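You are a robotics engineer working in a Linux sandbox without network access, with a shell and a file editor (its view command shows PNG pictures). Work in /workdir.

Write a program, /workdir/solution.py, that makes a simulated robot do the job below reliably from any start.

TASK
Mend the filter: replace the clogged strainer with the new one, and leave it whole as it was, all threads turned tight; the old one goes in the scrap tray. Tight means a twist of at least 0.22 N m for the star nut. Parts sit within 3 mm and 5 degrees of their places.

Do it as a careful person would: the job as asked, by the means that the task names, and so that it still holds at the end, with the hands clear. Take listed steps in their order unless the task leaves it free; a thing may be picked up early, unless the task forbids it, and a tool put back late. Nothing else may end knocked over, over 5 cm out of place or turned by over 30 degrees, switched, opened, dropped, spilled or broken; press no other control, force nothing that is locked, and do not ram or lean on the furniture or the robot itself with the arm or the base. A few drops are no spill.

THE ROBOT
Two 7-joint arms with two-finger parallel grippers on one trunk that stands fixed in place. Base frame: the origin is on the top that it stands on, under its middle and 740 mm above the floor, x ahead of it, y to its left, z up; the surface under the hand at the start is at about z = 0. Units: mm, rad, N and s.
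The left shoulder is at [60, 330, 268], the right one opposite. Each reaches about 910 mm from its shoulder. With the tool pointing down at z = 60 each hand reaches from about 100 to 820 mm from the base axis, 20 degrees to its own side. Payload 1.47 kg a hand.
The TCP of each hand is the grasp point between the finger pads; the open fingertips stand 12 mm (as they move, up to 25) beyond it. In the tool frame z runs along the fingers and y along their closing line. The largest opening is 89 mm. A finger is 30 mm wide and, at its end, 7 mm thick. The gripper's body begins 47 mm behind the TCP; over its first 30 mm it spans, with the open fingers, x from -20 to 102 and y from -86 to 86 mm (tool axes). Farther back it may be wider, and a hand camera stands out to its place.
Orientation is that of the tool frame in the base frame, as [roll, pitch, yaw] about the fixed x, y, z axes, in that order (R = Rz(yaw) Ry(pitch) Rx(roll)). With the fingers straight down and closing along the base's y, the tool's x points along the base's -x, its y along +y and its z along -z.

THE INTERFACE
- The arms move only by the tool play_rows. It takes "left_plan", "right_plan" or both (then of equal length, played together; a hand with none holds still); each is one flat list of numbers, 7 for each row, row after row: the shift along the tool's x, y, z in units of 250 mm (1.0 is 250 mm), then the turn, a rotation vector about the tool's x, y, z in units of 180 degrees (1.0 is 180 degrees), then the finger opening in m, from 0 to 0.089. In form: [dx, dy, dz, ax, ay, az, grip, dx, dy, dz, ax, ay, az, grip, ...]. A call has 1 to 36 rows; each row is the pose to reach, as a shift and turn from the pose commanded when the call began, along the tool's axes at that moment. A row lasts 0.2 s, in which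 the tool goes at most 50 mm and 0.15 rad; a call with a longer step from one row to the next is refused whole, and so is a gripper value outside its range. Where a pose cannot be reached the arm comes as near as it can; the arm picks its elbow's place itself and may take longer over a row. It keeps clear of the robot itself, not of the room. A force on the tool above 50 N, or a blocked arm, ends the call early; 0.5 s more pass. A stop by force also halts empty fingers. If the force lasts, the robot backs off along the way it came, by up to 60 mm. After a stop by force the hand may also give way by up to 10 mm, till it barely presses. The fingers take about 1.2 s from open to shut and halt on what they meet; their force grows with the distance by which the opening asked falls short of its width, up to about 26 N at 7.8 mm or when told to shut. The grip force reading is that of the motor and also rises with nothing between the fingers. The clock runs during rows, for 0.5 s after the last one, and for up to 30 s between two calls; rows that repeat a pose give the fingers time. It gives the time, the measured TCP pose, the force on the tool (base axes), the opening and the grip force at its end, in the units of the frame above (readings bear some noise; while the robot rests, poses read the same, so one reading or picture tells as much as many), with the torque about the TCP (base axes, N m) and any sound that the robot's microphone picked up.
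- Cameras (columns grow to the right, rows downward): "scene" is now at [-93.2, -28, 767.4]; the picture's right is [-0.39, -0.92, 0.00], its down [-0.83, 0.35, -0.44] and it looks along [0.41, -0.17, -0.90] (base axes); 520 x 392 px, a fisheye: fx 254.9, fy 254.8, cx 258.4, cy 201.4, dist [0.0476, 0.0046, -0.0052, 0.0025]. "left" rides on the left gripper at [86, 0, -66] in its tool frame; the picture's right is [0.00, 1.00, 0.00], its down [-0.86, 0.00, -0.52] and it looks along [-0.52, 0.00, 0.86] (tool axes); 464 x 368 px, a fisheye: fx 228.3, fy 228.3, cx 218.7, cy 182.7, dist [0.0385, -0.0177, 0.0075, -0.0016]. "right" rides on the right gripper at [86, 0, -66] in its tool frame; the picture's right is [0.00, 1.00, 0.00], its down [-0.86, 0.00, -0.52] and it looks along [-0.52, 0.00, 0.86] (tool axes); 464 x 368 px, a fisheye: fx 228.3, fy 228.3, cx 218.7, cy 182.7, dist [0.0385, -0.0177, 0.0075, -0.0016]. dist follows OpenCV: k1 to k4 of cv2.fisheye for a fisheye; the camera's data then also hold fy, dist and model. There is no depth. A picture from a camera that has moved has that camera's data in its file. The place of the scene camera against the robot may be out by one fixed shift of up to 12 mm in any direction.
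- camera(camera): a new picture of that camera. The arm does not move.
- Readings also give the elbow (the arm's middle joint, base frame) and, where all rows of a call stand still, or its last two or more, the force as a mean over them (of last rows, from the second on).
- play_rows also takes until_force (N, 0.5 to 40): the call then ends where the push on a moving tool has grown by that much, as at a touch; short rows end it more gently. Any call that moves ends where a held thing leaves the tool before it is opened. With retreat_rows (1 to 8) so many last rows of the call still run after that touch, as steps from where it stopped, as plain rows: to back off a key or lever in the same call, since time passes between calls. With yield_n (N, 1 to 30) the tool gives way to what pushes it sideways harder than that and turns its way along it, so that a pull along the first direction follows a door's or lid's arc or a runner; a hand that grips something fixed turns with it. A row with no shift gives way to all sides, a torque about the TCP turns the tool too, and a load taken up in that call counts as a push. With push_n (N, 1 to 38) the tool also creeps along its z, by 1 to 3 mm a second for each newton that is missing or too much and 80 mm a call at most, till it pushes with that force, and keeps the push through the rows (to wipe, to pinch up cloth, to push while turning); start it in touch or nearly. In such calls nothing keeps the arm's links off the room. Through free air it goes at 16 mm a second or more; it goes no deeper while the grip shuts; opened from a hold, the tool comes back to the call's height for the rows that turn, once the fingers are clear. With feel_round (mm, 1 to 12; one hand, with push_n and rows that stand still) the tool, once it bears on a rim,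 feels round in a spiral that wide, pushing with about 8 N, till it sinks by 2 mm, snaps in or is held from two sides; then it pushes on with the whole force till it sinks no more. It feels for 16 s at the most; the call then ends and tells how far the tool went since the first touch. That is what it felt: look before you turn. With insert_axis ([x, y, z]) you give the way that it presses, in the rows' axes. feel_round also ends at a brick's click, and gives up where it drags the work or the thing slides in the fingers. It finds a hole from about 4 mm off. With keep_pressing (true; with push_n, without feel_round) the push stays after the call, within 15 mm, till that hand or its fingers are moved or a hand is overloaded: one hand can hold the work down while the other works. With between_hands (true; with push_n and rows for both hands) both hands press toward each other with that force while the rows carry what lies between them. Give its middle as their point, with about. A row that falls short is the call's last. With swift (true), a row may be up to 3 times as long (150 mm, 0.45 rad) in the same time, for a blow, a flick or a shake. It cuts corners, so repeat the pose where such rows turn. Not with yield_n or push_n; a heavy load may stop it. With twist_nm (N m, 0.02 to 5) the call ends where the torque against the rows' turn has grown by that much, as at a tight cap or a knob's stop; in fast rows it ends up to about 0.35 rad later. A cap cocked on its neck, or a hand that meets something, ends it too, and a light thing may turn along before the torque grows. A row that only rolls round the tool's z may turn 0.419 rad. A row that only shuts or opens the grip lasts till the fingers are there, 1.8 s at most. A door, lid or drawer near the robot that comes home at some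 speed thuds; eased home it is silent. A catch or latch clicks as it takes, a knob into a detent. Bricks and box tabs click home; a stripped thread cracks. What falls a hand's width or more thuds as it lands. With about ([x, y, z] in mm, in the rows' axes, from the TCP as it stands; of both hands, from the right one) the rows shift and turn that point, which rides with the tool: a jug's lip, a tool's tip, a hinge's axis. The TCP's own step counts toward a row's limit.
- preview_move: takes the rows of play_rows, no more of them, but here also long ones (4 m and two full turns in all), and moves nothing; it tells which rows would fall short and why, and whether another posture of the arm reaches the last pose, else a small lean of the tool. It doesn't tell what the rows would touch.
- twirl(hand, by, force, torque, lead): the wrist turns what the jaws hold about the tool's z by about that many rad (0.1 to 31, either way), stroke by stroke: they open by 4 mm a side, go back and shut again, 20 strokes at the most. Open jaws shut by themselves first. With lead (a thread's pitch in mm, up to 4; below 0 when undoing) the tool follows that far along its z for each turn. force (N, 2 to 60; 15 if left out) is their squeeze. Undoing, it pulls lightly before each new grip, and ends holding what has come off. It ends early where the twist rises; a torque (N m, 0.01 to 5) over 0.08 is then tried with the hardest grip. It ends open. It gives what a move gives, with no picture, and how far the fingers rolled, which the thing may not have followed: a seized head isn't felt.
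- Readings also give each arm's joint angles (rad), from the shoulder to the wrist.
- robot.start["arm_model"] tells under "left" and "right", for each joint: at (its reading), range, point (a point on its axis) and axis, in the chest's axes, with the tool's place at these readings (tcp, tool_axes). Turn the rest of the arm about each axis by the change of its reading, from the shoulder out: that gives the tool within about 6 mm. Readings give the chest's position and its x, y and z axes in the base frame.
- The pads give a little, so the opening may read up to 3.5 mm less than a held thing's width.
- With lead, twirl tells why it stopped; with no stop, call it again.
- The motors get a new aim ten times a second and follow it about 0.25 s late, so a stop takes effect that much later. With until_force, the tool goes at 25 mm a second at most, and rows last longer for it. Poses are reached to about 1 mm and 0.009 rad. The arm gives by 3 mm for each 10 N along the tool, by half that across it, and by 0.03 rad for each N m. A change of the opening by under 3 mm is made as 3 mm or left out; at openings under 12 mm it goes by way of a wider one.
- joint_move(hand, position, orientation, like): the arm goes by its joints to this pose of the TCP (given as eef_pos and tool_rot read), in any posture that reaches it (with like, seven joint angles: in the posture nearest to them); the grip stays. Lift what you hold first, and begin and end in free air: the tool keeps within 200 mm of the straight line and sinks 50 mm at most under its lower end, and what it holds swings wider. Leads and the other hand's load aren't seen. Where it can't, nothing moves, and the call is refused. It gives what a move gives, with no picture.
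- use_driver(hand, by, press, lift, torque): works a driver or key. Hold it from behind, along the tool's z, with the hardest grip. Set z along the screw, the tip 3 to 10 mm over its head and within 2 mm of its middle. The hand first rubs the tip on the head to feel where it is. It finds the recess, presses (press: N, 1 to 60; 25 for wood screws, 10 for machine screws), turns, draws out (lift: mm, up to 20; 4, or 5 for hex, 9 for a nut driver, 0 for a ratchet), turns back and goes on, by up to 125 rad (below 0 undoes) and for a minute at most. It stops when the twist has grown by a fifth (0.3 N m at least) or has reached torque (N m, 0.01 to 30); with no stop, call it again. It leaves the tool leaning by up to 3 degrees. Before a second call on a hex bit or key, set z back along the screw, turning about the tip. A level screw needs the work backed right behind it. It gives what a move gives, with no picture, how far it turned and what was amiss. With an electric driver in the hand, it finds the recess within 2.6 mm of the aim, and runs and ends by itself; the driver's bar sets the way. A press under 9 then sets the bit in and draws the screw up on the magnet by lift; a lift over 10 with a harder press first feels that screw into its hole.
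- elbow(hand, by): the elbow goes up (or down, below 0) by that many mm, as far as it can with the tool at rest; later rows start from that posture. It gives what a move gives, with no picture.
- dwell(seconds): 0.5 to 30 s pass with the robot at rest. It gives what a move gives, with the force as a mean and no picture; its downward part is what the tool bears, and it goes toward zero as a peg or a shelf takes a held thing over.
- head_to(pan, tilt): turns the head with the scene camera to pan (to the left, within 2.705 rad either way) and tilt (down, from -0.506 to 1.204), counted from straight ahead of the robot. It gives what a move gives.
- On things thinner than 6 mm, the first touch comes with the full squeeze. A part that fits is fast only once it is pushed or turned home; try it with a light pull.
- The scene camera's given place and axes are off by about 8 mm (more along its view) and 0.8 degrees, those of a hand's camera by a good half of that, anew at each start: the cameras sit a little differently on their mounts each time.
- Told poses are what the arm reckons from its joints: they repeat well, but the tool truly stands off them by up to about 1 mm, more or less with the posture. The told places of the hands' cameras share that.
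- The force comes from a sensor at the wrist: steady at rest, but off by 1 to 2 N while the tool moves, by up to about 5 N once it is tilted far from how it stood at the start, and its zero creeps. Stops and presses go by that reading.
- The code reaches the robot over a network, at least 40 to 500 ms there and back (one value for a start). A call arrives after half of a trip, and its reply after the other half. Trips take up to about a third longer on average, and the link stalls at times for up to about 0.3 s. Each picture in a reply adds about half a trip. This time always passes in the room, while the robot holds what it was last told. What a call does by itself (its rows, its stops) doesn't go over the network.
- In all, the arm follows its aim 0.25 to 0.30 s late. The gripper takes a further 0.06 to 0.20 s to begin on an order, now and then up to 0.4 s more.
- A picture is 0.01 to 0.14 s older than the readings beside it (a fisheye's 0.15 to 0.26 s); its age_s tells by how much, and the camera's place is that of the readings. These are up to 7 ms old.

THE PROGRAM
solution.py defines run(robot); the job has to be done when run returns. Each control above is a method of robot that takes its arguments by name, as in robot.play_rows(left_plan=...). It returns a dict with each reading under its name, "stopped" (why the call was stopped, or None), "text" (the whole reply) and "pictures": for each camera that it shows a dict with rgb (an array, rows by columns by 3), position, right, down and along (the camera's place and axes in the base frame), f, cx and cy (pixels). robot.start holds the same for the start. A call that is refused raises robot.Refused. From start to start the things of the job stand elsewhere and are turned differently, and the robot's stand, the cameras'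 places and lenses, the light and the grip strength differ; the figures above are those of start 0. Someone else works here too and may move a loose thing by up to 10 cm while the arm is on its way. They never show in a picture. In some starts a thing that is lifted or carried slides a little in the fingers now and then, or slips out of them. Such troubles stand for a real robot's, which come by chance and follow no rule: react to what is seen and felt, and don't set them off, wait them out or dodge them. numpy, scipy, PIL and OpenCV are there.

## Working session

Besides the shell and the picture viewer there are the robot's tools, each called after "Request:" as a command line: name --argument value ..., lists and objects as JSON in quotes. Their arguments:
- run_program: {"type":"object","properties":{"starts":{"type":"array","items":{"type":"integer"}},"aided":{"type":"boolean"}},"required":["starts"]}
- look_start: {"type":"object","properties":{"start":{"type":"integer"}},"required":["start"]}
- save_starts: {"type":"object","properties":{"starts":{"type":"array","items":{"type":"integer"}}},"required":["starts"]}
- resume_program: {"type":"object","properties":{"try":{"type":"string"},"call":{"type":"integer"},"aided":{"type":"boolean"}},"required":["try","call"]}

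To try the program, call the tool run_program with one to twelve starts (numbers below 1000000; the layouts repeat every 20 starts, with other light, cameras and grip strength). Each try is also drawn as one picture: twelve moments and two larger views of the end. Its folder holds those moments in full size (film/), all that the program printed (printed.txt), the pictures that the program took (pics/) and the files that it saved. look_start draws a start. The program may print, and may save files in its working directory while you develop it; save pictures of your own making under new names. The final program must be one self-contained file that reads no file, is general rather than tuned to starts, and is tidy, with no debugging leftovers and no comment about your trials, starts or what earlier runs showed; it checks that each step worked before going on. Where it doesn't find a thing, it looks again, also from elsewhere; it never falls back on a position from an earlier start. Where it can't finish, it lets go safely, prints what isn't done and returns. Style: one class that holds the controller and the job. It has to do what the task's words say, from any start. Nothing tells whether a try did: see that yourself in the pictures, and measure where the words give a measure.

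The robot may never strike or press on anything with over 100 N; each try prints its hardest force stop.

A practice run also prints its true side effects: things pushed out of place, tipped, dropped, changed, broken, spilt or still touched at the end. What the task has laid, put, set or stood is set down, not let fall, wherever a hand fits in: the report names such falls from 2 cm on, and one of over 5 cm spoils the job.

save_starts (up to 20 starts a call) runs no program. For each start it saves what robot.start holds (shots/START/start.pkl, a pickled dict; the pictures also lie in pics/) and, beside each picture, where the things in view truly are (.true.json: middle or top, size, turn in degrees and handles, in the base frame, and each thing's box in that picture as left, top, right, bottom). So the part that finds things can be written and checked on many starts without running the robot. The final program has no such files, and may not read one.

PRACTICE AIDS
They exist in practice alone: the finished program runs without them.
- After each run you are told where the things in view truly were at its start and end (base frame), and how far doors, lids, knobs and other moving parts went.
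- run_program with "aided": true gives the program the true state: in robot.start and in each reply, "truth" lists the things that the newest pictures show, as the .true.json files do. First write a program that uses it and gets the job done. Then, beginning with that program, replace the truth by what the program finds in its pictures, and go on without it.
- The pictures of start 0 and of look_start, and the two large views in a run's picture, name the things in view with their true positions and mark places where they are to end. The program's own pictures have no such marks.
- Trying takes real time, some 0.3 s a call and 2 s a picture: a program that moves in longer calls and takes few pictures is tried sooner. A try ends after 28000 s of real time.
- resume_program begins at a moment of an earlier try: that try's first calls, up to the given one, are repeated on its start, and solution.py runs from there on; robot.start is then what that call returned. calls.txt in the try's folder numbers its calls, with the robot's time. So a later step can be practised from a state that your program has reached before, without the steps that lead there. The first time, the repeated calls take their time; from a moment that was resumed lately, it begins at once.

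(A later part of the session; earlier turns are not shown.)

```bash
cd /workdir && cat src/4_job.py
```

```text
    # ---------------------------------------------------------------- taking and placing

    def in_hand(self, part, pose, aim):
        """A part's pose in the tool's frame. The new strainer's top is whichever end points away from the camera."""
        pose = np.linalg.inv(self.tool(aim)) @ pose
        turned = part == 'new' and pose[0, 2] > 0.7
        return pose @ self.pose([0, 0, -PARTS[part].height], [np.pi, 0, 0]) if turned else pose

    @staticmethod
    def slant(pose):
        """The lean of the tool that makes a part held in this pose stand or lie square on the bench."""
        return (np.arctan2(-pose[0, 2], -pose[2, 2]) + np.pi / 4) % (np.pi / 2) - np.pi / 4

    def free_end(self, pose):
        """How far the top of a part held in this pose stands out from the pads."""
        return ((pose[:3, 3] - self.grid([-15, 15], [0], [-3, 24])) @ pose[:3, 2]).min()

    def can_offer(self, part, pose):
        """Whether the other hand can take a part that is held in this pose by its top."""
        return pose[2, 2] > -0.35 and pose[0, 2] < 0.35 and self.free_end(pose) > 21.5 - PARTS[part].brim

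    def grasps(self, part, preferred, shallow=False):
        """Ways to take a part where it is now, as (cost, hand, aim); those tried in vain cost more.

        The pads close square to its axis. A shallow grasp only pinches it with their tips.
        """
        pose, shape, options = self.places[part], PARTS[part], []
        axis, stance = pose[:3, 2], self.stance(pose)
        levels = {UPRIGHT: [shape.grasp - 12], INVERTED: [12 - shape.height - shape.brim],
                  LYING: [shape.brim - 42, 42 - shape.brim - shape.height, -8, 8 - shape.height]}[stance]
        if shallow and stance == LYING:
            levels = -shape.height * np.array([0.25, 0.5, 0.75])
        for hand in SIDE:
            facing = self.facing(hand, pose[:3, 3])[3]
            yaws = (facing if abs(axis[2]) > 0.99 else np.arctan2(axis[1], axis[0])) + np.arange(-18, 19) * np.pi / 6
            for yaw in yaws[abs(yaws - facing) < 2 * np.pi]:
                across = axis[1] * np.cos(yaw) - axis[0] * np.sin(yaw)
                if not (stance or abs(across) < 0.1 or shallow and part == 'nut'):
                    continue
                banks = [-np.arctan2(across * stance, abs(axis[2]))] if stance else [0, -0.3, 0.3, -0.6, 0.6]
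                for bank, lean, level in self.grid(banks, (0, 0.27, -0.27, 0.55, -0.55), levels):
                    if abs(bank) > 0.31 + 0.3 * shallow:
                        continue
                    aim = np.array([*pose[:3, 3] + level * axis, yaw, lean, bank])
                    along = self.tool(aim)[:3, 2]
                    aim[:3] -= (12 + 10 * shallow) * along + shallow * shape.radius / 2 * (along - along @ axis * axis)
                    aim[2] = max(aim[2], 26.5 + 10 * abs(lean) + (shape.radius + 14) * abs(bank))
                    held = self.in_hand(part, pose, aim)
                    handy = shallow or part == 'old' or self.stance(held) == -UPRIGHT or self.can_offer(part, held)
                    cost = 8 * abs(lean) + 12 * abs(self.slant(held)) + 10 * abs(bank) + 0.6 * abs(yaw - facing)
                    cost += 3 * (hand != preferred) + 12 * (not handy) + 0.03 * abs(level + shape.height / 2)
                    cost += 4 * sum((abs(aim - tried) < 20 * SCATTER).all() for tried in self.tried)
                    options.append((cost, hand, aim))
        return options

    def pick(self, part, preferred):
        """Close in on a part, looking on the way, and lift it. Does nothing more if the part has been moved."""
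        shape, first = PARTS[part], self.places[part]
        opening = 2 * shape.radius + 18
        hand, aim = self.choose(self.grasps(part, preferred), self.hull(preferred, opening), part, 80)
        if hand is None:
            return self.drag_out(part, preferred)
        self.tried.append(aim.copy())
        offset = aim[:3] - self.middle(part, first)
        self.travel(hand, aim + 80 * UP, opening)
        for height in (80, 32 - shape.grasp, 0):
            if height < 80 and not self.move(hand, aim + height * UP, 4, until_force=5):
                raise InterruptedError(f'the fingers met something on the way down to the {shape.name}')
            if not self.watch(hand, part) or self.places[part][:3, 2] @ first[:3, 2] < 0.985:
                self.rise(hand, 80 - height)
                return
            aim[:2] = (self.middle(part, self.places[part]) + offset)[:2]
        seated, place = self.where(part) == 'filter', self.middle(part, self.places[part])[:2]
        if seated and part in ('nut', 'dome'):
            self.seats[part, hand] = place
        self.move(hand, aim)
        self.set_grip(hand, 0)
        if abs(self.readings[hand + '_finger_gap'] - 2 * shape.radius) > 5:
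            raise InterruptedError(f'the fingers did not close on the {shape.name}')
        self.take_hold(hand, part)
        if seated and part == 'nut':
            self.unscrew(hand)
        if np.linalg.norm(place - self.axis[hand]) < 30:
            self.draw_off(hand, part)
        else:
            self.rise(hand, 20, 10)

    def ways_out(self, part):
        """Shifts along the bench that would give a part more room, best first."""
        radius, spine = PARTS[part].radius, self.spine(part, self.places[part])
        ways = np.vstack([self.ring(length, 0, 24) for length in (35, 70, 105)])
        room = self.room(part)[self.cell(spine + np.linspace(0, ways, 8)[:, :, None])]
        squeeze = (np.minimum(room[0], radius) - room).max((0, 2))
        worth = np.minimum(room[-1], radius + 40).mean(1) - 4 * squeeze - 0.1 * np.linalg.norm(ways, axis=1)
        return np.pad(ways[np.argsort(-worth)[:8]], ((0, 0), (0, 3)))

    def drag_out(self, part, preferred):
        """Pinch a part that is too hemmed in to be taken, slide it into the open and leave it there."""
        opening = 2 * PARTS[part].radius + 4
        options, hull, heights = self.grasps(part, preferred, True), self.hull(preferred, opening), self.relief(0, part)
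        aims = np.reshape([aim for _, _, aim in options], (-1, 6))
        for way in self.ways_out(part):
            free = np.min([self.clearance(aims + share * way, hull, heights) for share in (0.3, 0.6, 1)], 0) > 0
            hand, aim = self.choose([options[index] for index in np.flatnonzero(free)], hull, part, 80)
            if hand:
                break
        else:
            raise InterruptedError(f'no hand can get at the {PARTS[part].name}')
        self.tried.append(aim)
        self.travel(hand, aim + 80 * UP, opening)
        back = np.append(-12 * self.tool(aim)[:3, 2], [0, 0, 0])
        if self.move(hand, aim + back, 4, until_force=4):
            self.move(hand, aim, 2, until_force=3)
            self.set_grip(hand, 0)
            self.move(hand, self.aim[hand] + way, 4, until_force=8)
            self.set_grip(hand, opening + 4)
        self.move(hand, self.aim[hand] + back, 4)
        self.forget(part)
        self.last_seen[part] = self.actual(hand)[:2]

    def take_hold(self, hand, part):
        """Note how the part sits in the fingers while its pose is known, and what a free fit makes of that."""
        view, resting = self.look(hand), self.forget(part)
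        found = self.refit(view, part, resting)
        if found.share > 0.45 and found.pose[:3, 2] @ resting[:3, 2] > 0.9:
            resting = found.pose
        pose = self.in_hand(part, resting, self.actual(hand))
        seen = self.fit_held(view, hand, part, pose)
        bias = np.zeros(6) if seen is None else np.append((pose - seen)[:3, 3], np.cross(seen[:3, 2], pose[:3, 2]))
        self.held, self.tried = Record(hand=hand, part=part, pose=pose, bias=bias), []

    def hand_over(self):
        """Turn a part that was picked up lying or upside down: the other hand takes it by its top in mid-air."""
        giver, part = self.held.hand, self.held.part
        taker, shape = self.other(giver), PARTS[part]
        back = np.array([0, 90 * SIDE[giver], 0, 0, 0, 0])
        self.travel(giver, np.array([*MEETING, SIDE[giver] * 1.5 * np.pi, 0, 0]) + back)
        self.look_at_held()
        pose = self.held.pose
        if not self.can_offer(part, pose):
            return
        offer = np.array([*MEETING, self.aim[giver][3], np.arctan2(pose[0, 2], pose[2, 2]) + np.pi / 2, 0])
        offer[:3] -= self.tool(offer)[:3, :3] @ pose[:3, 3]
        brim = max(shape.brim, 25.5 - self.free_end(pose))
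        take = np.array([*MEETING - [0, brim * SIDE[giver], 0], SIDE[taker] * np.pi / 2, -np.pi / 2, 0])
        self.move(giver, offer + back)
        self.follow(taker, take * [1, 1, 1, 1, 0, 1] - back, 2 * shape.radius + 26)
        self.move(taker, take - back)
        self.move(giver, offer, 15)
        self.move(taker, take - back / 2, 15)
        self.move(taker, take, 3, until_force=5)
        self.set_grip(taker, 0)
        taken = abs(self.readings[taker + '_finger_gap'] - 2 * shape.radius) < 5
        if taken:
            pose = np.linalg.inv(self.tool(self.actual(taker))) @ self.tool(self.actual(giver)) @ pose
            self.held = Record(hand=taker, part=part, pose=pose, bias=np.zeros(6))
        self.set_grip(giver if taken else taker, 2 * shape.radius + 26)
        self.move(taker, take - back, 15)
        self.move(giver, offer + back)
        for hand in (giver, taker):
            self.move(hand, self.aim[hand] * [1, 1, 1, 1, 0, 1])
        if not taken:
            raise InterruptedError(f'the other hand missed the {shape.name}')

    def draw_off(self, hand, part):
        """Lift the held part clear of the rod."""
        if not self.rise(hand, ROD_TOP + 14 + PARTS[part].height / 2 - self.held_middle()[2], 5, until_force=10):
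            raise InterruptedError(f'the {PARTS[part].name} caught on the rod')

    def carrying(self, middle, yaw):
        """The aim that holds the part square to the bench with its middle at this place."""
        aim = np.array([*middle, yaw, self.slant(self.held.pose), 0])
        aim[:3] -= self.tool(aim)[:3, :3] @ self.middle(self.held.part, self.held.pose)
        return aim

    def held_pose(self):
        return self.tool(self.actual(self.held.hand)) @ self.held.pose

    def held_middle(self):
        return self.middle(self.held.part, self.held_pose())

    def placings(self, middle, best=0):
        """Ways to hold the part at a place, as (cost, hand, aim), with yaws in sixths of a half turn from facing it."""
        hand = self.held.hand
        yaw = self.facing(hand, middle)[3]
        return [(0.3 * abs(sixths - best), hand, self.carrying(middle, yaw + SIDE[hand] * sixths * np.pi / 6))
                for sixths in range(best - 2, 10)]

    def parking_spots(self, stance):
        """Roomy places on the bench for the held part, best first."""
        part = self.held.part
        spots, room = self.grid(MAP_X[::4], MAP_Y[::4]), self.room()[::4, ::4].ravel() - PARTS[part].radius
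        cost = np.linalg.norm(spots - self.held_middle()[:2], axis=1)
        cost += 5 * np.maximum((65 if stance == UPRIGHT else 110) - room, 0)
        for hand in SIDE:
            cost += 2 * np.maximum(330 - self.polar(hand, spots)[0], 0)
        if self.where('old') != 'tray':
            lane = np.linspace(self.axis[self.main], self.tray.middle, 20)
            cost += 2 * np.maximum(70 - np.linalg.norm(spots[:, None] - lane, axis=2).min(1), 0)
        usable = (room > 25) & (spots[:, 0] > 130) & (spots[:, 0] < 450) & (abs(spots[:, 1]) < 450)
        return [np.append(spot, self.level(part, stance)) for spot in spots[usable][np.argsort(cost[usable])][:12]]

    def put(self, goal):
        """Take the held part to its goal, or to a free place on the bench if this hold can't get it there."""
        hand, part, stance = self.held.hand, self.held.part, -self.stance(self.held.pose)
        if goal == 'filter' and stance == UPRIGHT and self.seat():
            return
        in_tray = np.append(self.tray.middle, TRAY_FLOOR + self.level(part, stance))
        hull = self.hull(hand, 2 * PARTS[part].radius + 16)
        for spot in [in_tray] * (goal == 'tray') + self.parking_spots(stance):
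            _, aim = self.choose(self.placings(spot + [0, 0, 6]), hull, None, 30)
            if aim is not None:
                break
        else:
            raise RuntimeError(f'there is no place to set the {PARTS[part].name} down')
        self.travel(hand, aim + (55 if spot is in_tray else 20) * UP)
        view = self.look_at_held()
        if spot is in_tray and self.find_tray(view) and self.tray_depth(*spot[:2]) < 50:
            return
        self.move(hand, self.carrying(spot + [0, 0, 20], aim[3]), 15)
        self.move(hand, self.carrying(spot + [0, 0, 6], aim[3]), 4, until_force=3)
        self.move(hand, self.carrying(spot - [0, 0, 6], aim[3]), 1.5, until_force=3)
        self.release(spot[2])

    def seat(self):
        """Lower the held part over the rod and let go once it is home. False if it won't go there in this hold."""
        hand, part = self.held.hand, self.held.part
        shape = PARTS[part]
        home = shape.seat - shape.height / 2 + (8 if part == 'nut' else 0)
        centre = self.seats.get((part, hand), self.axis[hand])
        above = np.append(centre, ROD_TOP + 8 + shape.height / 2)
        _, aim = self.choose(self.placings(above, 3 * (part == 'nut')), self.hull(hand), None, 10)
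        if aim is None:
            return False
        self.travel(hand, aim + 6 * UP)
        for tries, offset in enumerate(np.vstack([np.zeros((2, 3)), self.ring(1.3, 0, 4), self.ring(2.4, 0, 8)])):
            self.look_at_held()
            self.move(hand, self.carrying(above + offset, aim[3]), 10)
            self.settle(hand)
            near, deep = (self.carrying(offset + [*centre, z], aim[3]) for z in (min(home + 30, above[2]), home - 3))
            if self.move(hand, near, 4, until_force=4):
                self.move(hand, deep, 1.5, until_force=4)
            if self.held_middle()[2] > home + 1.5:
                self.move(hand, deep, 1.5, until_force=5)
            self.look_at_held()
            if self.start_thread(hand, tries > 0) if part == 'nut' else self.held_middle()[2] < home + 3:
                self.release(home)
                return True
            self.draw_off(hand, part)
        return False

    def release(self, level):
        """Let go of the part, whose middle is at this level, draw back and look where it has ended."""
        hand, part = self.held.hand, self.held.part
        self.places[part] = self.pose([0, 0, level - self.held_middle()[2]]) @ self.held_pose()
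        self.held = None
        self.set_grip(hand, 2 * PARTS[part].radius + 16)
        self.rise(hand, 45, 15)
        self.watch(hand, part)

    def transfer(self, part, goal, preferred=None):
        """Do the next thing that gets a part to its goal, once every part has been seen. True if it is there."""
        if not self.held:
            for name in reversed(PARTS):
                if not (name in self.places or self.search(name, 0.6) or self.search(name, 0.5)):
                    raise RuntimeError(f'the {PARTS[name].name} is nowhere to be seen')
            if self.where(part) == goal and not (goal == 'tray' and part in self.slipped):
                return True
            self.slipped.discard(part)
            self.pick(part, preferred or self.main)
        elif goal != 'tray' and self.can_offer(part, self.held.pose):
            self.hand_over()
        else:
            self.put(goal)
        return False

    def recover(self):
        """After a mishap, get empty hands clear, and trust no loose part to be where it was."""
        self.rest(2)
        for part in list(self.places):
            if not self.held and self.where(part) not in ('filter', 'tray'):
                self.forget(part)
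        for hand in SIDE:
            if not (self.is_home(hand) or self.held and self.held.hand == hand):
                self.set_grip(hand, max(self.grip[hand], 70))
                self.rise(hand, 40)

    # ---------------------------------------------------------------- the thread

    def turn(self, hand, angle, count, lift=0.0, tug=0.0, **limits):
        """Roll the gripped nut by an angle, counter-clockwise from above, following its thread."""
        rows = np.linspace(0, angle, count + 1)[1:, None] * [0, 0, PITCH / (2 * np.pi), 1, 0, 0] + lift * UP
        return self.play(hand, self.aim[hand] + np.vstack([rows] + [rows[-1] + tug * UP] * 4 * (tug > 0)), **limits)

    def regrip(self, hand, yaw, height):
        """Let go of the nut, roll to a yaw and take it again, nearer to where the rod has been pulling the hand."""
        start, goal = self.aim[hand].copy(), self.aim[hand].copy()
        start[:3] = goal[:3] = *(start + 0.4 * (self.actual(hand) - start))[:2], height
        goal[3] = yaw
        rows = np.linspace(start, goal, int(abs(yaw - start[3]) / 0.4) + 2)
        grips = [self.grip[hand]] + [50] * (len(rows) + 1) + [0] * 3
        self.play(hand, [start, *rows] + [goal] * 4, grips)

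    def stroke_yaws(self, hand):
        yaw = self.facing(hand, (*self.axis[hand], 0))[3]
        return sorted((yaw, yaw + SIDE[hand] * STROKE))

    def unscrew(self, hand):
        """Undo the gripped nut stroke by stroke, pulling lightly, till it comes away in the fingers."""
        low, high = self.stroke_yaws(hand)
        height, slack = self.aim[hand][2], self.force(hand)[2]
        for _ in range(16):
            angle = high - self.aim[hand][3]
            self.turn(hand, angle, int(angle / 0.4) + 1, lift=1.0, tug=1.5)
            if slack - self.force(hand)[2] < 3 and self.rise(hand, 6, 1, until_force=4):
                return
            height += PITCH * angle / (2 * np.pi)
            self.regrip(hand, low, height)
        self.held = None
        raise RuntimeError('the star nut does not come off')

    def start_thread(self, hand, feel):
        """Turn the held nut a little way on, if need be after feeling for the rod. True if it then bears a pull."""
        if feel:
            down = -self.tool(self.aim[hand])[2, :3]
            self.readings = self.robot.play_rows(**self.plan(hand, [self.aim[hand]] * 2, 0), push_n=6, feel_round=4,
                                                 insert_axis=down.tolist())
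            self.aim[hand] = self.actual(hand)
            self.check_hold(hand)
        lift = self.carrying(self.held_middle(), self.aim[hand][3])
        yaws = self.aim[hand][3] - np.linspace(0.1, 0.8, 8)
        rows = [self.carrying(self.held_middle() - [0, 0, 1], yaw) + self.aim[hand] - lift for yaw in yaws]
        self.play(hand, rows)
        return not self.rise(hand, 8, 1, until_force=5)

    def wring(self, hand):
        """Turn the snug nut on in small steps till it is well tight or the pads slip. Returns the twist it bore."""
        torques, twist = [0] * 6, 0
        while len(torques) < 50 and twist < TIGHT + 0.16:
            self.turn(hand, -0.03, 1)
            torques.append(self.readings[hand + '_torque'][2])
            twist = max(twist, np.mean(torques[-6:]))
        return twist

    def tighten(self):
        """Run the nut down the rod and turn it tight. True if it is then seen on its seat."""
        if not self.transfer('nut', 'filter'):
            return False
        hand, shape = self.main, PARTS['nut']
        low, high = self.stroke_yaws(hand)
        height, torques = self.places['nut'][2, 3] + shape.grasp, [0]
        aim = np.array([*self.axis[hand], height, low if hand == 'left' else high, 0, 0])
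        self.travel(hand, aim + 36 * UP, 56)
        self.move(hand, aim, 4, until_force=5)
        for _ in range(16):
            self.regrip(hand, high, height)
            if not self.turn(hand, -STROKE, 11, lift=-0.5, twist_nm=0.15):
                self.regrip(hand, high, height)
                torques.append(self.wring(hand))
                if max(torques) > TIGHT + 0.04 or sum(torque > 0.1 for torque in torques) > 2:
                    break
            height = max(height - PITCH * STROKE / (2 * np.pi), shape.seat + shape.grasp)
        self.set_grip(hand, 56)
        self.rise(hand, 45, 15)
        if max(torques) < TIGHT:
            raise RuntimeError(f'the star nut holds only {max(torques):.2f} N m')
        self.places['nut'][2, 3] = shape.seat
        return self.watch(hand, 'nut') and self.where('nut') == 'filter'

    # ---------------------------------------------------------------- the job

    def survey(self):
        """Find the filter, the tray and the new strainer."""
        for hand in SIDE:
            self.unwind(hand)
        for pan, tilt in ((0.1, 1.1), (-0.3, 1.0), (0.4, 1.0)):
            self.readings = self.robot.head_to(pan=pan, tilt=tilt)
            scene = self.look('scene')
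            if self.find_tray(scene) and self.find_filter(scene):
                break
            for hand in SIDE:
                self.withdraw(hand)
        else:
            raise RuntimeError('the filter and the tray were not both found')
        self.find_tray(scene)
        for part in ('nut', 'dome', 'old'):
            self.places[part] = self.pose([*self.axis[self.main], PARTS[part].seat])
        poses = self.pose(self.grid(np.arange(40, 560, 3), np.arange(-500, 500, 3), [PARTS['new'].height]))
        score = self.colour_match(scene, PARTS['new'], poses)
        if score.max() > 0.4:
            self.last_seen['new'] = poses[score.argmax(), :2, 3]
        return True

    def scrap(self):
        """Get the clogged strainer into the tray. True once a look from afar bears out where the tray is."""
        if not self.transfer('old', 'tray', 'left' if self.tray.middle[1] > 0 else 'right'):
            return False
        for hand in SIDE:
            self.withdraw(hand)
        self.find_tray(self.look('scene'))
        return self.where('old') == 'tray'

    def persist(self, step, *arguments):
        """Go on with a step, recovering from each mishap, till it reports that it is done."""
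        shaken = False
        for _ in range(24):
            try:
                if shaken:
                    self.recover()
                    shaken = False
                if step(*arguments):
                    return
            except InterruptedError as trouble:
                print(f'Trying again: {trouble}.')
                shaken = True
        raise RuntimeError('the step keeps failing')

    def clear_away(self):
        """Set down whatever is still held, and take the hands away."""
        try:
            if self.held:
                self.put('bench')
            for hand in SIDE:
                if not self.is_home(hand):
                    self.set_grip(hand, max(self.grip[hand], 60))
                    self.withdraw(hand)
        except (RuntimeError, InterruptedError, self.robot.Refused) as trouble:
            print(f'The hands are not clear: {trouble}.')

    def mend(self):
        steps = [('find the parts', self.survey),
                 ('take the star nut off', self.transfer, 'nut', 'bench'),
                 ('take the dome off', self.transfer, 'dome', 'bench'),
                 ('scrap the clogged strainer', self.scrap),
                 ('fit the new strainer', self.transfer, 'new', 'filter'),
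                 ('put the dome back', self.transfer, 'dome', 'filter'),
                 ('put the star nut back', self.transfer, 'nut', 'filter'),
                 ('tighten the star nut', self.tighten)]
        try:
            while steps:
                self.persist(*steps[0][1:])
                steps.pop(0)
            print('The filter is mended.')
        except (RuntimeError, self.robot.Refused) as trouble:
            print(f"Gave up because {trouble}. Not done: {', '.join(step[0] for step in steps)}.")
        self.clear_away()


def run(robot):
    FilterMender(robot).mend()
```

```bash
cd /workdir && cat dev/ev.sh; ls runs/037_start124; cut -c1-260 runs/037_start124/log.txt | head -150
```

```text
#!/bin/bash
# dev/ev.sh run [from] [count]: events only
grep -v "  spot\|  bias\|  watch.*) true\|  held\|then {\|  search\|heard: thud$" /workdir/runs/$1/log.txt | sed 's/  */ /g; s/\[ /[/g; s/ \]/]/g; s/RECOVER.*/RECOVER/; s/ elbows.*//; s/ gap.*//' | cut -c1-${W:-130} | tail -n +${2:-4} | head -${3:-60}
calls.txt
film
film.png
log.txt
pics
printed.txt
relief.png
shots.pkl
solution.py
state_127.pkl
state_155.pkl
state_186.pkl
state_68.pkl
#0 t=0 STEP survey
#37 t=41 calibrate left from [308.  56. 148.] 7 mount [ 2.13 -3.2  -5.09  3.9  -3.35  0.82] axis [289.73  49.45] [(0.86, 0.67), (0.9, 0.7), (0.9, 0.72), (0.8, 0.69), (0.91, 0.59), (0.88, 0.64), (0.85, 0.76)]
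#66 t=79 calibrate right from [289.73  49.45 148.  ] 7 mount [ 8.04  4.01  3.66 -2.45 -1.68 -1.61] axis [289.79  48.87] [(0.88, 0.7), (0.89, 0.69), (0.86, 0.73), (0.84, 0.65), (0.85, 0.75), (0.82, 0.69), (0.81, 0.77)]
#68 t=81 survey tray [ 321. -306.] new [148. 226.] None None
#68 t=81 STEP transfer nut bench
#68 t=81   search new 0.6
#73 t=91   spot new r [148.1 226.1 235.2   0. ] [([151.0, 224.0, 36.0], 0, 0.72)] true None
#79 t=102   spot new l [122.5 188.6 234.8   0.9] [([150.0, 224.0, 36.0], 0, 0.79)] true None
#79 t=102   FOUND new [150.4 223.7  36. ] 0.0 0.72 1.0 true None
#80 t=102   choose left [289.73  49.45 157.     0.     0.    -0.  ] elbows [-47.9, 571.2, 405.2] [-109.1, -461.9, 475.0]
#83 t=109   watch nut l [289.71  49.49 139.02] 0.0 (0.87, 0.63) true None
#86 t=115   watch nut l [289.86  49.26 139.04] 0.0 (0.81, 0.75) true None
#89 t=119   watch nut l [289.73  49.3  139.07] 0.0 (0.8, 0.71) true None
#93 t=124   hold nut [-0.09 -0.55  9.25] [0.23 0.21] mid [289.66  49.38 139.04] true None gap 39.9 26.7 F [-0.57  4.33  1.37] [(0.79, 0.77), (0.32, 0.78), (0.78, 0.77)]
#93 t=124     bias [ 0.01 -0.02 -0.03 -0.06  0.17  0.  ]
#113 t=213   unscrewed None
#115 t=214   choose left [140.48  10.34  33.25  -1.05  -0.     0.  ] elbows [33.0, 357.0, 563.2] [-109.1, -461.9, 475.0]
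#120 t=226   held nut [-0.08 -0.81  8.34] [0.06 0.12] mid [139.52  10.04  35.76] true None gap 39.6 27.6 F [-0.2   0.27 -0.17] [(0.89, 0.52)]
#127 t=236   watch nut l [140.08   9.12   9.03] 0.0 (0.93, 0.55) true None
#127 t=236 STEP transfer dome bench
#128 t=236   choose left [289.73  49.45 122.     0.     0.    -0.  ] elbows [90.0, 332.9, 564.0] [-109.1, -461.9, 475.0]
#132 t=242   watch dome l [289.79  49.01  84.99] 0.0 (0.84, 0.85) true None
#135 t=247   watch dome l [289.84  49.02  84.98] 0.1 (0.84, 0.8) true None
#138 t=252   watch dome l [289.8   49.63  84.96] 0.0 (0.81, 0.79) true None
#142 t=256   hold dome [-0.26 -0.74 -8.05] [ 0.16 -0.  ] mid [289.77  48.45  84.85] true None gap 56.1 27.4 F [0.21 0.05 0.42] [(0.85, 0.81), (0.57, 0.68), (0.81, 0.8)]
#142 t=256     bias [ 0.87 -0.01 -0.68 -0.11 -0.1  -0.  ]
#144 t=263   choose left [ 359.72 -109.26   87.96    0.     -0.      0.  ] elbows [80.9, 413.0, 553.0] [-109.1, -461.9, 475.0]
#148 t=269   held dome [-0.35 -0.73 -8.17] [ 0.8  -0.14] mid [ 360.37 -110.43   70.98] true None gap 56.1 27.3 F [-0.13  0.27 -1.45] [(0.77, 0.81)]
#155 t=279   watch dome l [ 359.75 -111.03   44.93] 0.0 (0.9, 0.92) true None
#155 t=279 STEP scrap
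#157 t=283   choose right [289.73  49.45 112.     0.     0.    -0.  ] elbows [-91.9, 519.0, 440.9] [-109.1, -461.9, 475.0]
#160 t=289   watch old r [289.92  48.87  75.95] 0.0 (0.89, 0.78) true None
#163 t=295   watch old r [290.28  48.92  75.88] 0.0 (0.86, 0.89) true None
#166 t=299   watch old r [290.16  48.84  75.74] 0.1 (0.8, 1.04) true None
#170 t=304   hold old [-0.44 -0.84 -0.15] [0.13 0.04] mid [290.35  47.79  75.65] true None gap 38.1 27.2 F [-0.05  0.06  0.48] [(0.77, 1.0), (0.69, 1.03)]
#170 t=304     bias [-0.94  0.29  1.18  0.55  0.52  0.  ]
#172 t=310   choose right [ 320.84 -305.04   81.85   -0.31   -0.      0.  ] elbows [-91.9, 518.1, 441.9] [75.9, -308.0, 564.1]
#176 t=316   held old [-1.47 -1.35  0.65] [-0.12 -0.03] mid [ 320.74 -306.56  100.35] true None gap 38.1 27.6 F [-0.26  0.01 -0.18] [(0.86, 1.12)]
#183 t=326   watch old r [ 320.19 -305.31   39.89] 0.0 (0.89, 1.01) true None
#186 t=330 STEP transfer new filter
#196 t=330   choose right [150.44 223.71  71.99   0.     0.     0.  ] elbows [-91.9, 518.1, 441.9] [-112.0, -426.0, 491.0]
#199 t=339   watch new r [151.02 223.68  35.95] 0.0 (0.77, 1.0) true None
#202 t=345   watch new r None (0.01, 0.0) true None
#203 t=347   search new 0.6
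Trying again: the right hand was stopped: out of reach.
#204 t=348 RECOVER {'nut': None, 'dome': None, 'new': None, 'old': None}
Trying again: the right hand was stopped: out of reach.
#207 t=353 RECOVER {'nut': None, 'dome': None, 'new': None, 'old': None}
Trying again: the right hand was stopped: out of reach.
#210 t=358 RECOVER {'nut': None, 'dome': None, 'new': None, 'old': None}
Trying again: the right hand was stopped: out of reach.
#213 t=363 RECOVER {'nut': None, 'dome': None, 'new': None, 'old': None}
Trying again: the right hand was stopped: out of reach.
#216 t=368 RECOVER {'nut': None, 'dome': None, 'new': None, 'old': None}
Trying again: the right hand was stopped: out of reach.
#219 t=372 RECOVER {'nut': None, 'dome': None, 'new': None, 'old': None}
Trying again: the right hand was stopped: out of reach.
#222 t=377 RECOVER {'nut': None, 'dome': None, 'new': None, 'old': None}
Trying again: the right hand was stopped: out of reach.
#225 t=382 RECOVER {'nut': None, 'dome': None, 'new': None, 'old': None}
Trying again: the right hand was stopped: out of reach.
#228 t=387 RECOVER {'nut': None, 'dome': None, 'new': None, 'old': None}
Trying again: the right hand was stopped: out of reach.
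#231 t=392 RECOVER {'nut': None, 'dome': None, 'new': None, 'old': None}
Trying again: the right hand was stopped: out of reach.
#234 t=397 RECOVER {'nut': None, 'dome': None, 'new': None, 'old': None}
Trying again: the right hand was stopped: out of reach.
#237 t=402 RECOVER {'nut': None, 'dome': None, 'new': None, 'old': None}
Trying again: the right hand was stopped: out of reach.
#240 t=407 RECOVER {'nut': None, 'dome': None, 'new': None, 'old': None}
Trying again: the right hand was stopped: out of reach.
#243 t=412 RECOVER {'nut': None, 'dome': None, 'new': None, 'old': None}
Trying again: the right hand was stopped: out of reach.
#246 t=417 RECOVER {'nut': None, 'dome': None, 'new': None, 'old': None}
Trying again: the right hand was stopped: out of reach.
#249 t=422 RECOVER {'nut': None, 'dome': None, 'new': None, 'old': None}
Trying again: the right hand was stopped: out of reach.
#252 t=426 RECOVER {'nut': None, 'dome': None, 'new': None, 'old': None}
Trying again: the right hand was stopped: out of reach.
#255 t=431 RECOVER {'nut': None, 'dome': None, 'new': None, 'old': None}
Trying again: the right hand was stopped: out of reach.
#258 t=436 RECOVER {'nut': None, 'dome': None, 'new': None, 'old': None}
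Trying again: the right hand was stopped: out of reach.
#261 t=441 RECOVER {'nut': None, 'dome': None, 'new': None, 'old': None}
Trying again: the right hand was stopped: out of reach.
#264 t=446 RECOVER {'nut': None, 'dome': None, 'new': None, 'old': None}
Trying again: the right hand was stopped: out of reach.
#267 t=451 RECOVER {'nut': None, 'dome': None, 'new': None, 'old': None}
Trying again: the right hand was stopped: out of reach.
Gave up because the step keeps failing. Not done: fit the new strainer, put the dome back, put the star nut back, tighten the star nut.
#272 t=462 END {'nut': None, 'dome': None, 'new': None, 'old': None}
```

```bash
cd /workdir && sed -n 184,212p runs/037_start124/calls.txt | cut -c1-330; cat src/3_find.py
```

```text
184 328.2 s play_rows
185 329.5 s dwell
186 329.7 s camera
187 330.3 s preview_move
188 330.6 s preview_move
189 330.9 s preview_move
190 331.1 s preview_move
191 331.4 s preview_move
192 331.7 s preview_move
193 332.0 s preview_move
194 332.2 s preview_move
195 332.5 s preview_move
196 332.8 s preview_move
197 337.8 s play_rows
198 339.1 s dwell
199 339.3 s camera
200 343.6 s play_rows
201 344.8 s dwell
202 345.1 s camera
203 346.6 s play_rows
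204 347.6 s play_rows
205 350.4 s dwell
206 351.9 s play_rows
207 352.9 s play_rows
208 355.6 s dwell
209 356.8 s play_rows
210 357.8 s play_rows
211 360.6 s dwell
212 361.7 s play_rows
    # ---------------------------------------------------------------- finding things

    def look(self, camera):
        self.rest()
        return self.view(self.robot.camera(camera=camera)['pictures'][camera], camera)

    def around(self, place, reach, step):
        span = np.arange(-reach, reach + 0.1, step)
        return self.pose(np.asarray(place) + self.grid(span, span, [0]))

    def find_filter(self, scene):
        """Find the filter in the scene, then make sure of it and of each hand's camera from close by."""
        poses = self.pose(self.grid(np.arange(120, 460, 4), np.arange(-400, 400, 4), [PARTS['nut'].seat]))
        score = self.colour_match(scene, FILTER, poses)
        for _ in range(3):
            rough = poses[score.argmax(), :3, 3]
            score[np.linalg.norm(poses[:, :3, 3] - rough, axis=1) < 60] = -1
            self.main = 'left' if rough[1] > -40 else 'right'
            other = self.other(self.main)
            self.axis = {self.main: rough[:2]}
            self.bare[:] = False
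            self.note_bench(scene)
            self.note_fixtures()
            views = self.calibrate(self.main, rough)
            if views:
                self.axis[other] = self.axis[self.main]
                views += self.calibrate(other, np.append(self.axis[other], rough[2]))
                axes = np.array([scene.picture[key] for key in ('right', 'down', 'along')])
                self.mount['scene'] = np.append(axes @ np.append(self.axis[self.main] - rough[:2], 0), np.zeros(3))
                self.bare[:] = False
                for view in views + [scene, self.look('scene')]:
                    self.note_bench(self.mounted(view, self.mount[view.camera]))
                self.note_fixtures()
                return True
        return False

    def calibrate(self, hand, top):
        """Look at the nut from several sides, and solve for the filter's axis and the error of the camera's mount."""
        views, pixels = [], []
        spread = np.array([6, 6, 6, 0.012, 0.012, 0.012, 30, 30])
        guess = np.array([0, 0, 0, 0, 0, 0, *top[:2]], float)
        solved = guess

        def misses(trial):
            centre = np.append(trial[6:], top[2])
            off = [self.project(self.mounted(view, trial[:6]), centre) - pixel for view, pixel in zip(views, pixels)]
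            return np.append(np.ravel(off) / 0.5, (trial - guess) / spread)

        for ahead, aside, height, yaw in ((0, 0, 110, 0), (0, 60, 60, 0), (50, -60, 45, 0), (0, 0, 32, 0),
                                          (0, 0, 40, 1.6), (0, 0, 100, 3.1), (0, 0, 35, 3.1)):
            centre = np.append(solved[6:], top[2])
            aim = self.facing(hand, centre + [ahead, aside, height]) + [0, 0, 0, SIDE[hand] * yaw, 0, 0]
            aim[2] -= min(self.clearance(aim, self.hull(hand), self.relief(10)) - 5, 0)
            if not self.reaches(hand, aim):
                continue
            self.travel(hand, aim, WIDE)
            view = self.mounted(self.look(hand), solved[:6])
            found = self.best_pose(view, 'nut', self.around(centre, 20 if views else 45, 1), (10, 10, 6, 0.01, 0.01))
            if found.share > 0.45 and found.colour > 0.3:
                views.append(view)
                pixels.append(self.project(view, found.pose[:3, 3]))
                solved = least_squares(misses, solved, x_scale=spread, loss='soft_l1', f_scale=2).x
        if len(views) < 5 or np.median(abs(misses(solved)[:-8])) > 2:
            return []
        self.mount[hand], self.axis[hand] = solved[:6], solved[6:]
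        return views

    def find_tray(self, view):
        """Note the red tray's middle and axes, if the view shows enough of it."""
        x, y = np.arange(0, 700, 2), np.arange(-650, 650, 2)
        red = self.sample(view.colours['red'], self.project(view, self.grid(x, y, [25]))).reshape(len(x), -1) > 0.5
        solid = cv2.morphologyEx(cv2.medianBlur(red.astype(np.uint8), 5), cv2.MORPH_OPEN, np.ones((11, 11), np.uint8))
        count, labels = cv2.connectedComponents(solid)
        for label in range(1, count):
            rows, columns = np.nonzero(labels == label)
            outline = cv2.convexHull(np.column_stack([x[rows], y[columns]]).astype(np.float32))
            middle, size, angle = cv2.minAreaRect(outline)
            if 110 < min(size) and max(size) < 190 and cv2.contourArea(outline) > 0.75 * size[0] * size[1]:
                angle = np.radians(angle + 90 * (size[0] > size[1]))
                self.tray = Record(middle=np.array(middle), across=np.array([np.cos(angle), np.sin(angle)]))
                return True
        return False

    def tray_depth(self, x, y):
        """How far places lie inside the tray's outer edge."""
        (cos, sin), x, y = self.tray.across, x - self.tray.middle[0], y - self.tray.middle[1]
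        return np.minimum(65 - abs(x * cos + y * sin), 75 - abs(y * cos - x * sin))

    def middle(self, part, pose):
        return pose[..., :3, 3] - pose[..., :3, 2] * PARTS[part].height / 2

    def centred(self, part, middles, headings, tilt):
        """The poses of a part at each of the middles, tilted so far with its foot toward each of the headings."""
        turns = Rotation.from_euler('ZY', self.grid(headings, [-tilt])).as_rotvec()
        poses = self.pose(np.reshape(middles, (-1, 1, 3))) @ self.pose(0, turns)
        return poses.reshape(-1, 4, 4) @ self.pose([0, 0, PARTS[part].height / 2])

    @staticmethod
    def level(part, stance):
        """The height of the middle of a part that rests on the bench."""
        return PARTS[part].radius if stance == LYING else PARTS[part].height / 2

    def where(self, part):
        """'filter', 'tray' or 'bench' for a part that is known to rest there properly, else None."""
        pose, shape = self.places.get(part), PARTS[part]
        if pose is None:
            return None
        middle = self.middle(part, pose)
        if self.tray is not None and self.tray_depth(*middle[:2]) > 12:
            return 'tray'
        if pose[2, 2] < np.cos(0.06):
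            return None
        over_seat = pose[2, 3] - shape.seat
        if np.linalg.norm(middle[:2] - self.axis[self.main]) < 3.5 and -2 < over_seat < (9.5 if part == 'nut' else 2):
            return 'filter'
        return 'bench' if abs(pose[2, 3] - shape.height) < 2 else None

    @staticmethod
    def freedom(pose):
        return ON_END if abs(pose[2, 2]) > 0.995 else ON_SIDE if abs(pose[2, 2]) < 0.1 else ASKEW

    def refit(self, view, part, pose, quick=False):
        """The best fit of a resting part near a pose, which may have had its ends the wrong way round."""
        freedom, fits = self.freedom(pose), []
        tilt = np.arccos(np.round(pose[2, 2]) if freedom is ON_END else pose[2, 2])
        swings = np.zeros(1) if freedom is ON_END else 0.07 * np.arange(-3, 4)
        headings = np.arctan2(-pose[1, 2], -pose[0, 2]) + swings
        middles = self.middle(part, pose) + self.grid(*[np.arange(-3, 4, 1.5) if quick else np.arange(-6, 7)] * 2, [0])
        for flip in (0, np.pi) if INVERTED in PARTS[part].marks else (0,):
            poses = self.centred(part, middles, headings + flip, abs(flip - tilt))
            fits.append(self.best_pose(view, part, poses, freedom, starts=1 if quick else 3))
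        return fits[0] if fits[0].score > fits[-1].score - 0.05 else fits[-1]

    @staticmethod
    def convincing(fit):
        return fit.share > 0.45 and fit.score > 0.65

    def in_sight(self, view, points):
        """Which points lie near a hand's camera, in its picture and not behind the wide open gripper."""
        eye, ends = (self.carry(np.linalg.inv(view.tool), p) for p in (view.centre[None], points))
        depths = (self.boxes(WIDE)[2:, :, None] - eye) / (ends - eye + 1e-9)
        enters, leaves = depths.min(1).max(-1), depths.max(1).min(-1)
        framed = (abs(self.project(view, points) - view.middle) < view.middle - 10).all(1)
        return framed & (np.linalg.norm(ends - eye, axis=1) < 480) & ~((0 < enters) & (enters < leaves)).any(0)

    def occupied(self, views, points):
        """The points in sight of the last view that no view shows against the bench or tray and no known part fills."""
        for view in views[::-1]:
            ground = cv2.erode(view.colours['ground'], np.ones((3, 3) if view is views[-1] else (7, 7), np.uint8))
            points = points[self.sample(ground, self.project(view, points)) < 0.7]
        for part, pose in self.places.items():
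            points = points[np.linalg.norm(points[:, None] - self.spine(part, pose), axis=2).min(1) > 25]
        return points[self.in_sight(views[-1], points)]

    def candidates(self, views, part, stance):
        """A few rough poses on the bench, apart from each other, that suit the colours and edges in the last view."""
        view, shape, step = views[-1], PARTS[part], 3 if stance != LYING or part == 'nut' else 4
        level = self.level(part, stance) + stance * shape.core
        cores = self.grid(np.arange(-90, 700, step), np.arange(-640, 640, step), [level])
        cores[:, 2] += TRAY_FLOOR * (self.tray_depth(*cores.T[:2]) > 0)
        cores = self.occupied(views, cores[self.fixtures[self.cell(cores)] < 60])
        beside = self.project(view, cores[:, None] + self.ring(shape.radius + 12, 0))
        cores = cores[self.sample(view.colours['ground'], beside).mean(1) > 0.2]
        if not len(cores):
            return []
        headings = np.arange(24) * np.pi / 12 if stance == LYING else [0]
        poses = self.centred(part, cores, headings, (1 - stance) * np.pi / 2) @ self.pose([0, 0, -shape.core])
        middles = self.middle(part, poses)
        was_free = self.fixtures < 40 if part == 'new' else self.bare[..., 0] & (self.fixtures == 0)
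        poses = poses[was_free[self.cell(middles)] | (self.tray_depth(*middles.T[:2]) > 0)]
        if not len(poses):
            return []
        seen = np.array([self.in_sight(view, self.middle(part, poses)) for view in views])
        weights = seen / (seen.sum(0) + 0.5)
        colour = sum(weights * [np.minimum(self.colour_match(view, shape, poses), 1) for view in views])
        colour -= (self.fixtures[self.cell(self.spine(part, poses))] > 0).mean(1)
        keep = np.argsort(-colour)[:3000]
        edges = sum(weights[:, keep] * [self.edge_match(view, part, poses[keep]) for view in views])
        return self.apart(poses[keep], 0.3 * colour[keep] + edges, 15)

    def spot(self, views, part):
        """Fits of a part in the last view, best first: on the rod or on the bench, and any way up."""
        on_rod = np.append(self.axis[self.main], PARTS[part].seat) + self.grid(*[np.arange(-3, 4)] * 2, range(30))
        fits = [self.best_pose(views[-1], part, self.pose(on_rod), (3, 3, 10, 0.03, 0.03))]
        for stance in PARTS[part].marks:
            fits += [self.refit(views[-1], part, pose, True) for pose in self.candidates(views, part, stance)]
        return sorted(filter(self.convincing, fits), key=lambda fit: -fit.score)

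    def perched(self, views, part):
        """The likeliest poses of a part that hangs or leans on the rod, bred from random ones."""
        shape, random = PARTS[part], np.random.default_rng(len(views))
        half, reach = shape.height / 2, shape.radius + shape.height / 4
        x, y, z, heading, rise = random.uniform((-reach, -reach, shape.seat - half, -np.pi, -1),
                                                (reach, reach, ROD_TOP + half, np.pi, 1), (100000, 5)).T
        turns = Rotation.from_euler('ZY', np.column_stack([heading, -np.arccos(rise)])).as_rotvec()
        poses = self.pose(np.column_stack([x, y, z]) + [*self.axis[self.main], 0], turns)
        body = np.vstack([self.ring(shape.radius - 4, level, 6) for level in (half - 3, 3 - half)])
        top = self.pose([0, 0, half])

        def solid(view):
            colour = 0.5 * (part == 'nut') * view.colours['dark'] - view.colours['ground']
            return self.sample(colour, self.project(view, self.carry(poses, body))).mean(1)

        poses = poses[np.argsort(-sum(map(solid, views)))[:3000]]
        for blur, spread in ((3, 5), (3, 4), (2, 3), (2, 2), (1, 1.5), (1, 1)):
            score = sum(solid(view) + self.edge_match(view, part, poses @ top, blur) for view in views)
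            best = np.array(self.apart(poses, score, spread, 40))
            changes = random.normal(size=(25, 6)) * spread * [1, 1, 1, 0.03, 0.03, 0.1 * (part == 'nut')]
            changes[0] = 0
            poses = (best[:, None] @ self.pose(changes[:, :3], changes[:, 3:])).reshape(-1, 4, 4)
        ends = best[0] @ self.pose(0, [(0, 0, 0), (np.pi, 0, 0)]) @ top
        return [pose for pose in ends if self.stance(pose) in shape.marks]

    def borne_out(self, views, part, poses):
        """The best fit near any of the poses that two of the views agree on, if there is one."""
        fits = []
        for pose in poses:
            witnesses = [view for view in views if self.in_sight(view, self.middle(part, pose)[None])[0]]
            if len(witnesses) > 1:
                fits.append(self.fit(witnesses, part, pose, self.freedom(pose), pose[:3, :3]))
        fits = [fit for fit in fits if fit.share > 0.55 and fit.colour > 0.3]
        return max(fits, key=lambda fit: fit.score, default=None)

    def watch(self, hand, part):
        """Bring a part's pose up to date. If it isn't where it was, it is taken off the map and the result is False."""
        view = self.look(hand)
        self.note_bench(view)
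        found = self.refit(view, part, self.forget(part))
        if self.convincing(found):
            self.places[part] = found.pose
        return part in self.places

    def forget(self, part):
        """Take a part off the map, and return the pose that it had there."""
        if part in self.places:
            self.last_seen[part] = self.places[part][:2, 3]
        return self.places.pop(part, None)

    def search(self, part, promising):
        """Look for a part, first where it was last and then all over the bench, and at each find from other sides."""
        axis = self.axis[self.main]
        hint, views, followed = self.last_seen.get(part, axis), [], [axis]
        places = [hint, *self.grid((220, 350, 480, 620), (100, 280, -100, -280)), *self.grid([300], (470, -470))]
        stops = [(place, 0) for place in places if self.fixtures[self.cell(place)] < 100]
        stops += [(place, turn) for place in self.grid([100], (130, -130)) for turn in (0, 2.8)]
        stops += [(axis, turn) for turn in (1.3, 2.6, 3.9, 5.2)]
        stops.sort(key=lambda stop: np.linalg.norm(stop[0] - hint))
        while stops:
            place, turn = stops.pop(0)
            hand = self.hover(place, turn)
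            if not hand:
                continue
            views = views[-4:] + [self.look(hand)]
            self.note_bench(views[-1])
            fits = self.spot(views, part)
            found = self.borne_out(views, part, [fit.pose for fit in fits])
            if not found and place is axis and turn > 2:
                found = self.borne_out(views, part, self.perched(views[-4:], part))
            if found:
                self.places[part] = found.pose
                return True
            for fit in fits[::-1]:
                place = self.middle(part, fit.pose)[:2]
                if fit.share > promising and np.linalg.norm(place - followed, axis=1).min() > 25:
                    followed.append(place)
                    stops[:0] = [(place, turn) for turn in (0.9, 2.2, 3.5)]
        return False

    def hover(self, place, turn):
        """Point a hand's camera at a place from high above. Returns that hand, or None if neither gets there."""
        for hand in SIDE:
            if self.aim[hand][2] < LOOKOUT - 5:
                self.rise(hand, LOOKOUT - self.aim[hand][2])
        for hand in sorted(SIDE, key=lambda hand: abs(self.polar(hand, place)[0] - 380) + 100 * self.is_home(hand)):
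            aim = self.facing(hand, (*place, LOOKOUT)) + [0, 0, 0, SIDE[hand] * turn, 0, 0]
            aim[:2] -= 45 * (turn > 0) * np.array([np.cos(aim[3]), np.sin(aim[3])])
            aim[2] -= min(self.clearance(aim, self.hull(hand, WIDE), self.relief(15)) - 10, 0)
            if self.reaches(hand, aim):
                self.travel(hand, aim, WIDE)
                return hand
        return None

    def fit_held(self, view, hand, part, near):
        """The pose in the tool's frame of the part between the fingers, sought about the given one.

        The nut is too small to show its distance well, so it is first taken to have slid only along the fingers.
        """
        tool = self.tool(self.actual(hand))
        for across, along, tilt in ((0, 9, 0.1) if part == 'nut' else (3, 3, 0.1), (16, 16, 0.7)):
            tilts = np.arange(-tilt, tilt + 0.01, 0.05)
            changes = self.grid(range(-across, across + 1), [0], range(-along, along + 1), [0], tilts, [0])
            poses = self.pose(near[:3, 3] + changes[:, :3], changes[:, 3:])
            poses[:, :3, :3] = poses[:, :3, :3] @ near[:3, :3]
            found = self.best_pose(view, part, tool @ poses, HELD, tool[:3, :3])
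            if found.share > 0.6 and found.colour > 0.45:
                break
        return np.linalg.inv(tool) @ found.pose if found.share > 0.45 else None

    def look_at_held(self):
        """Bring the pose of the held part up to date, since it may have slid. Returns the view."""
        held = self.held
        view = self.look(held.hand)
        self.check_hold(held.hand)
        seen = self.fit_held(view, held.hand, held.part, held.pose)
        if seen is not None:
            held.pose = self.pose(seen[:3, 3] + held.bias[:3], held.bias[3:])
            held.pose[:3, :3] = held.pose[:3, :3] @ seen[:3, :3]
        return view
```

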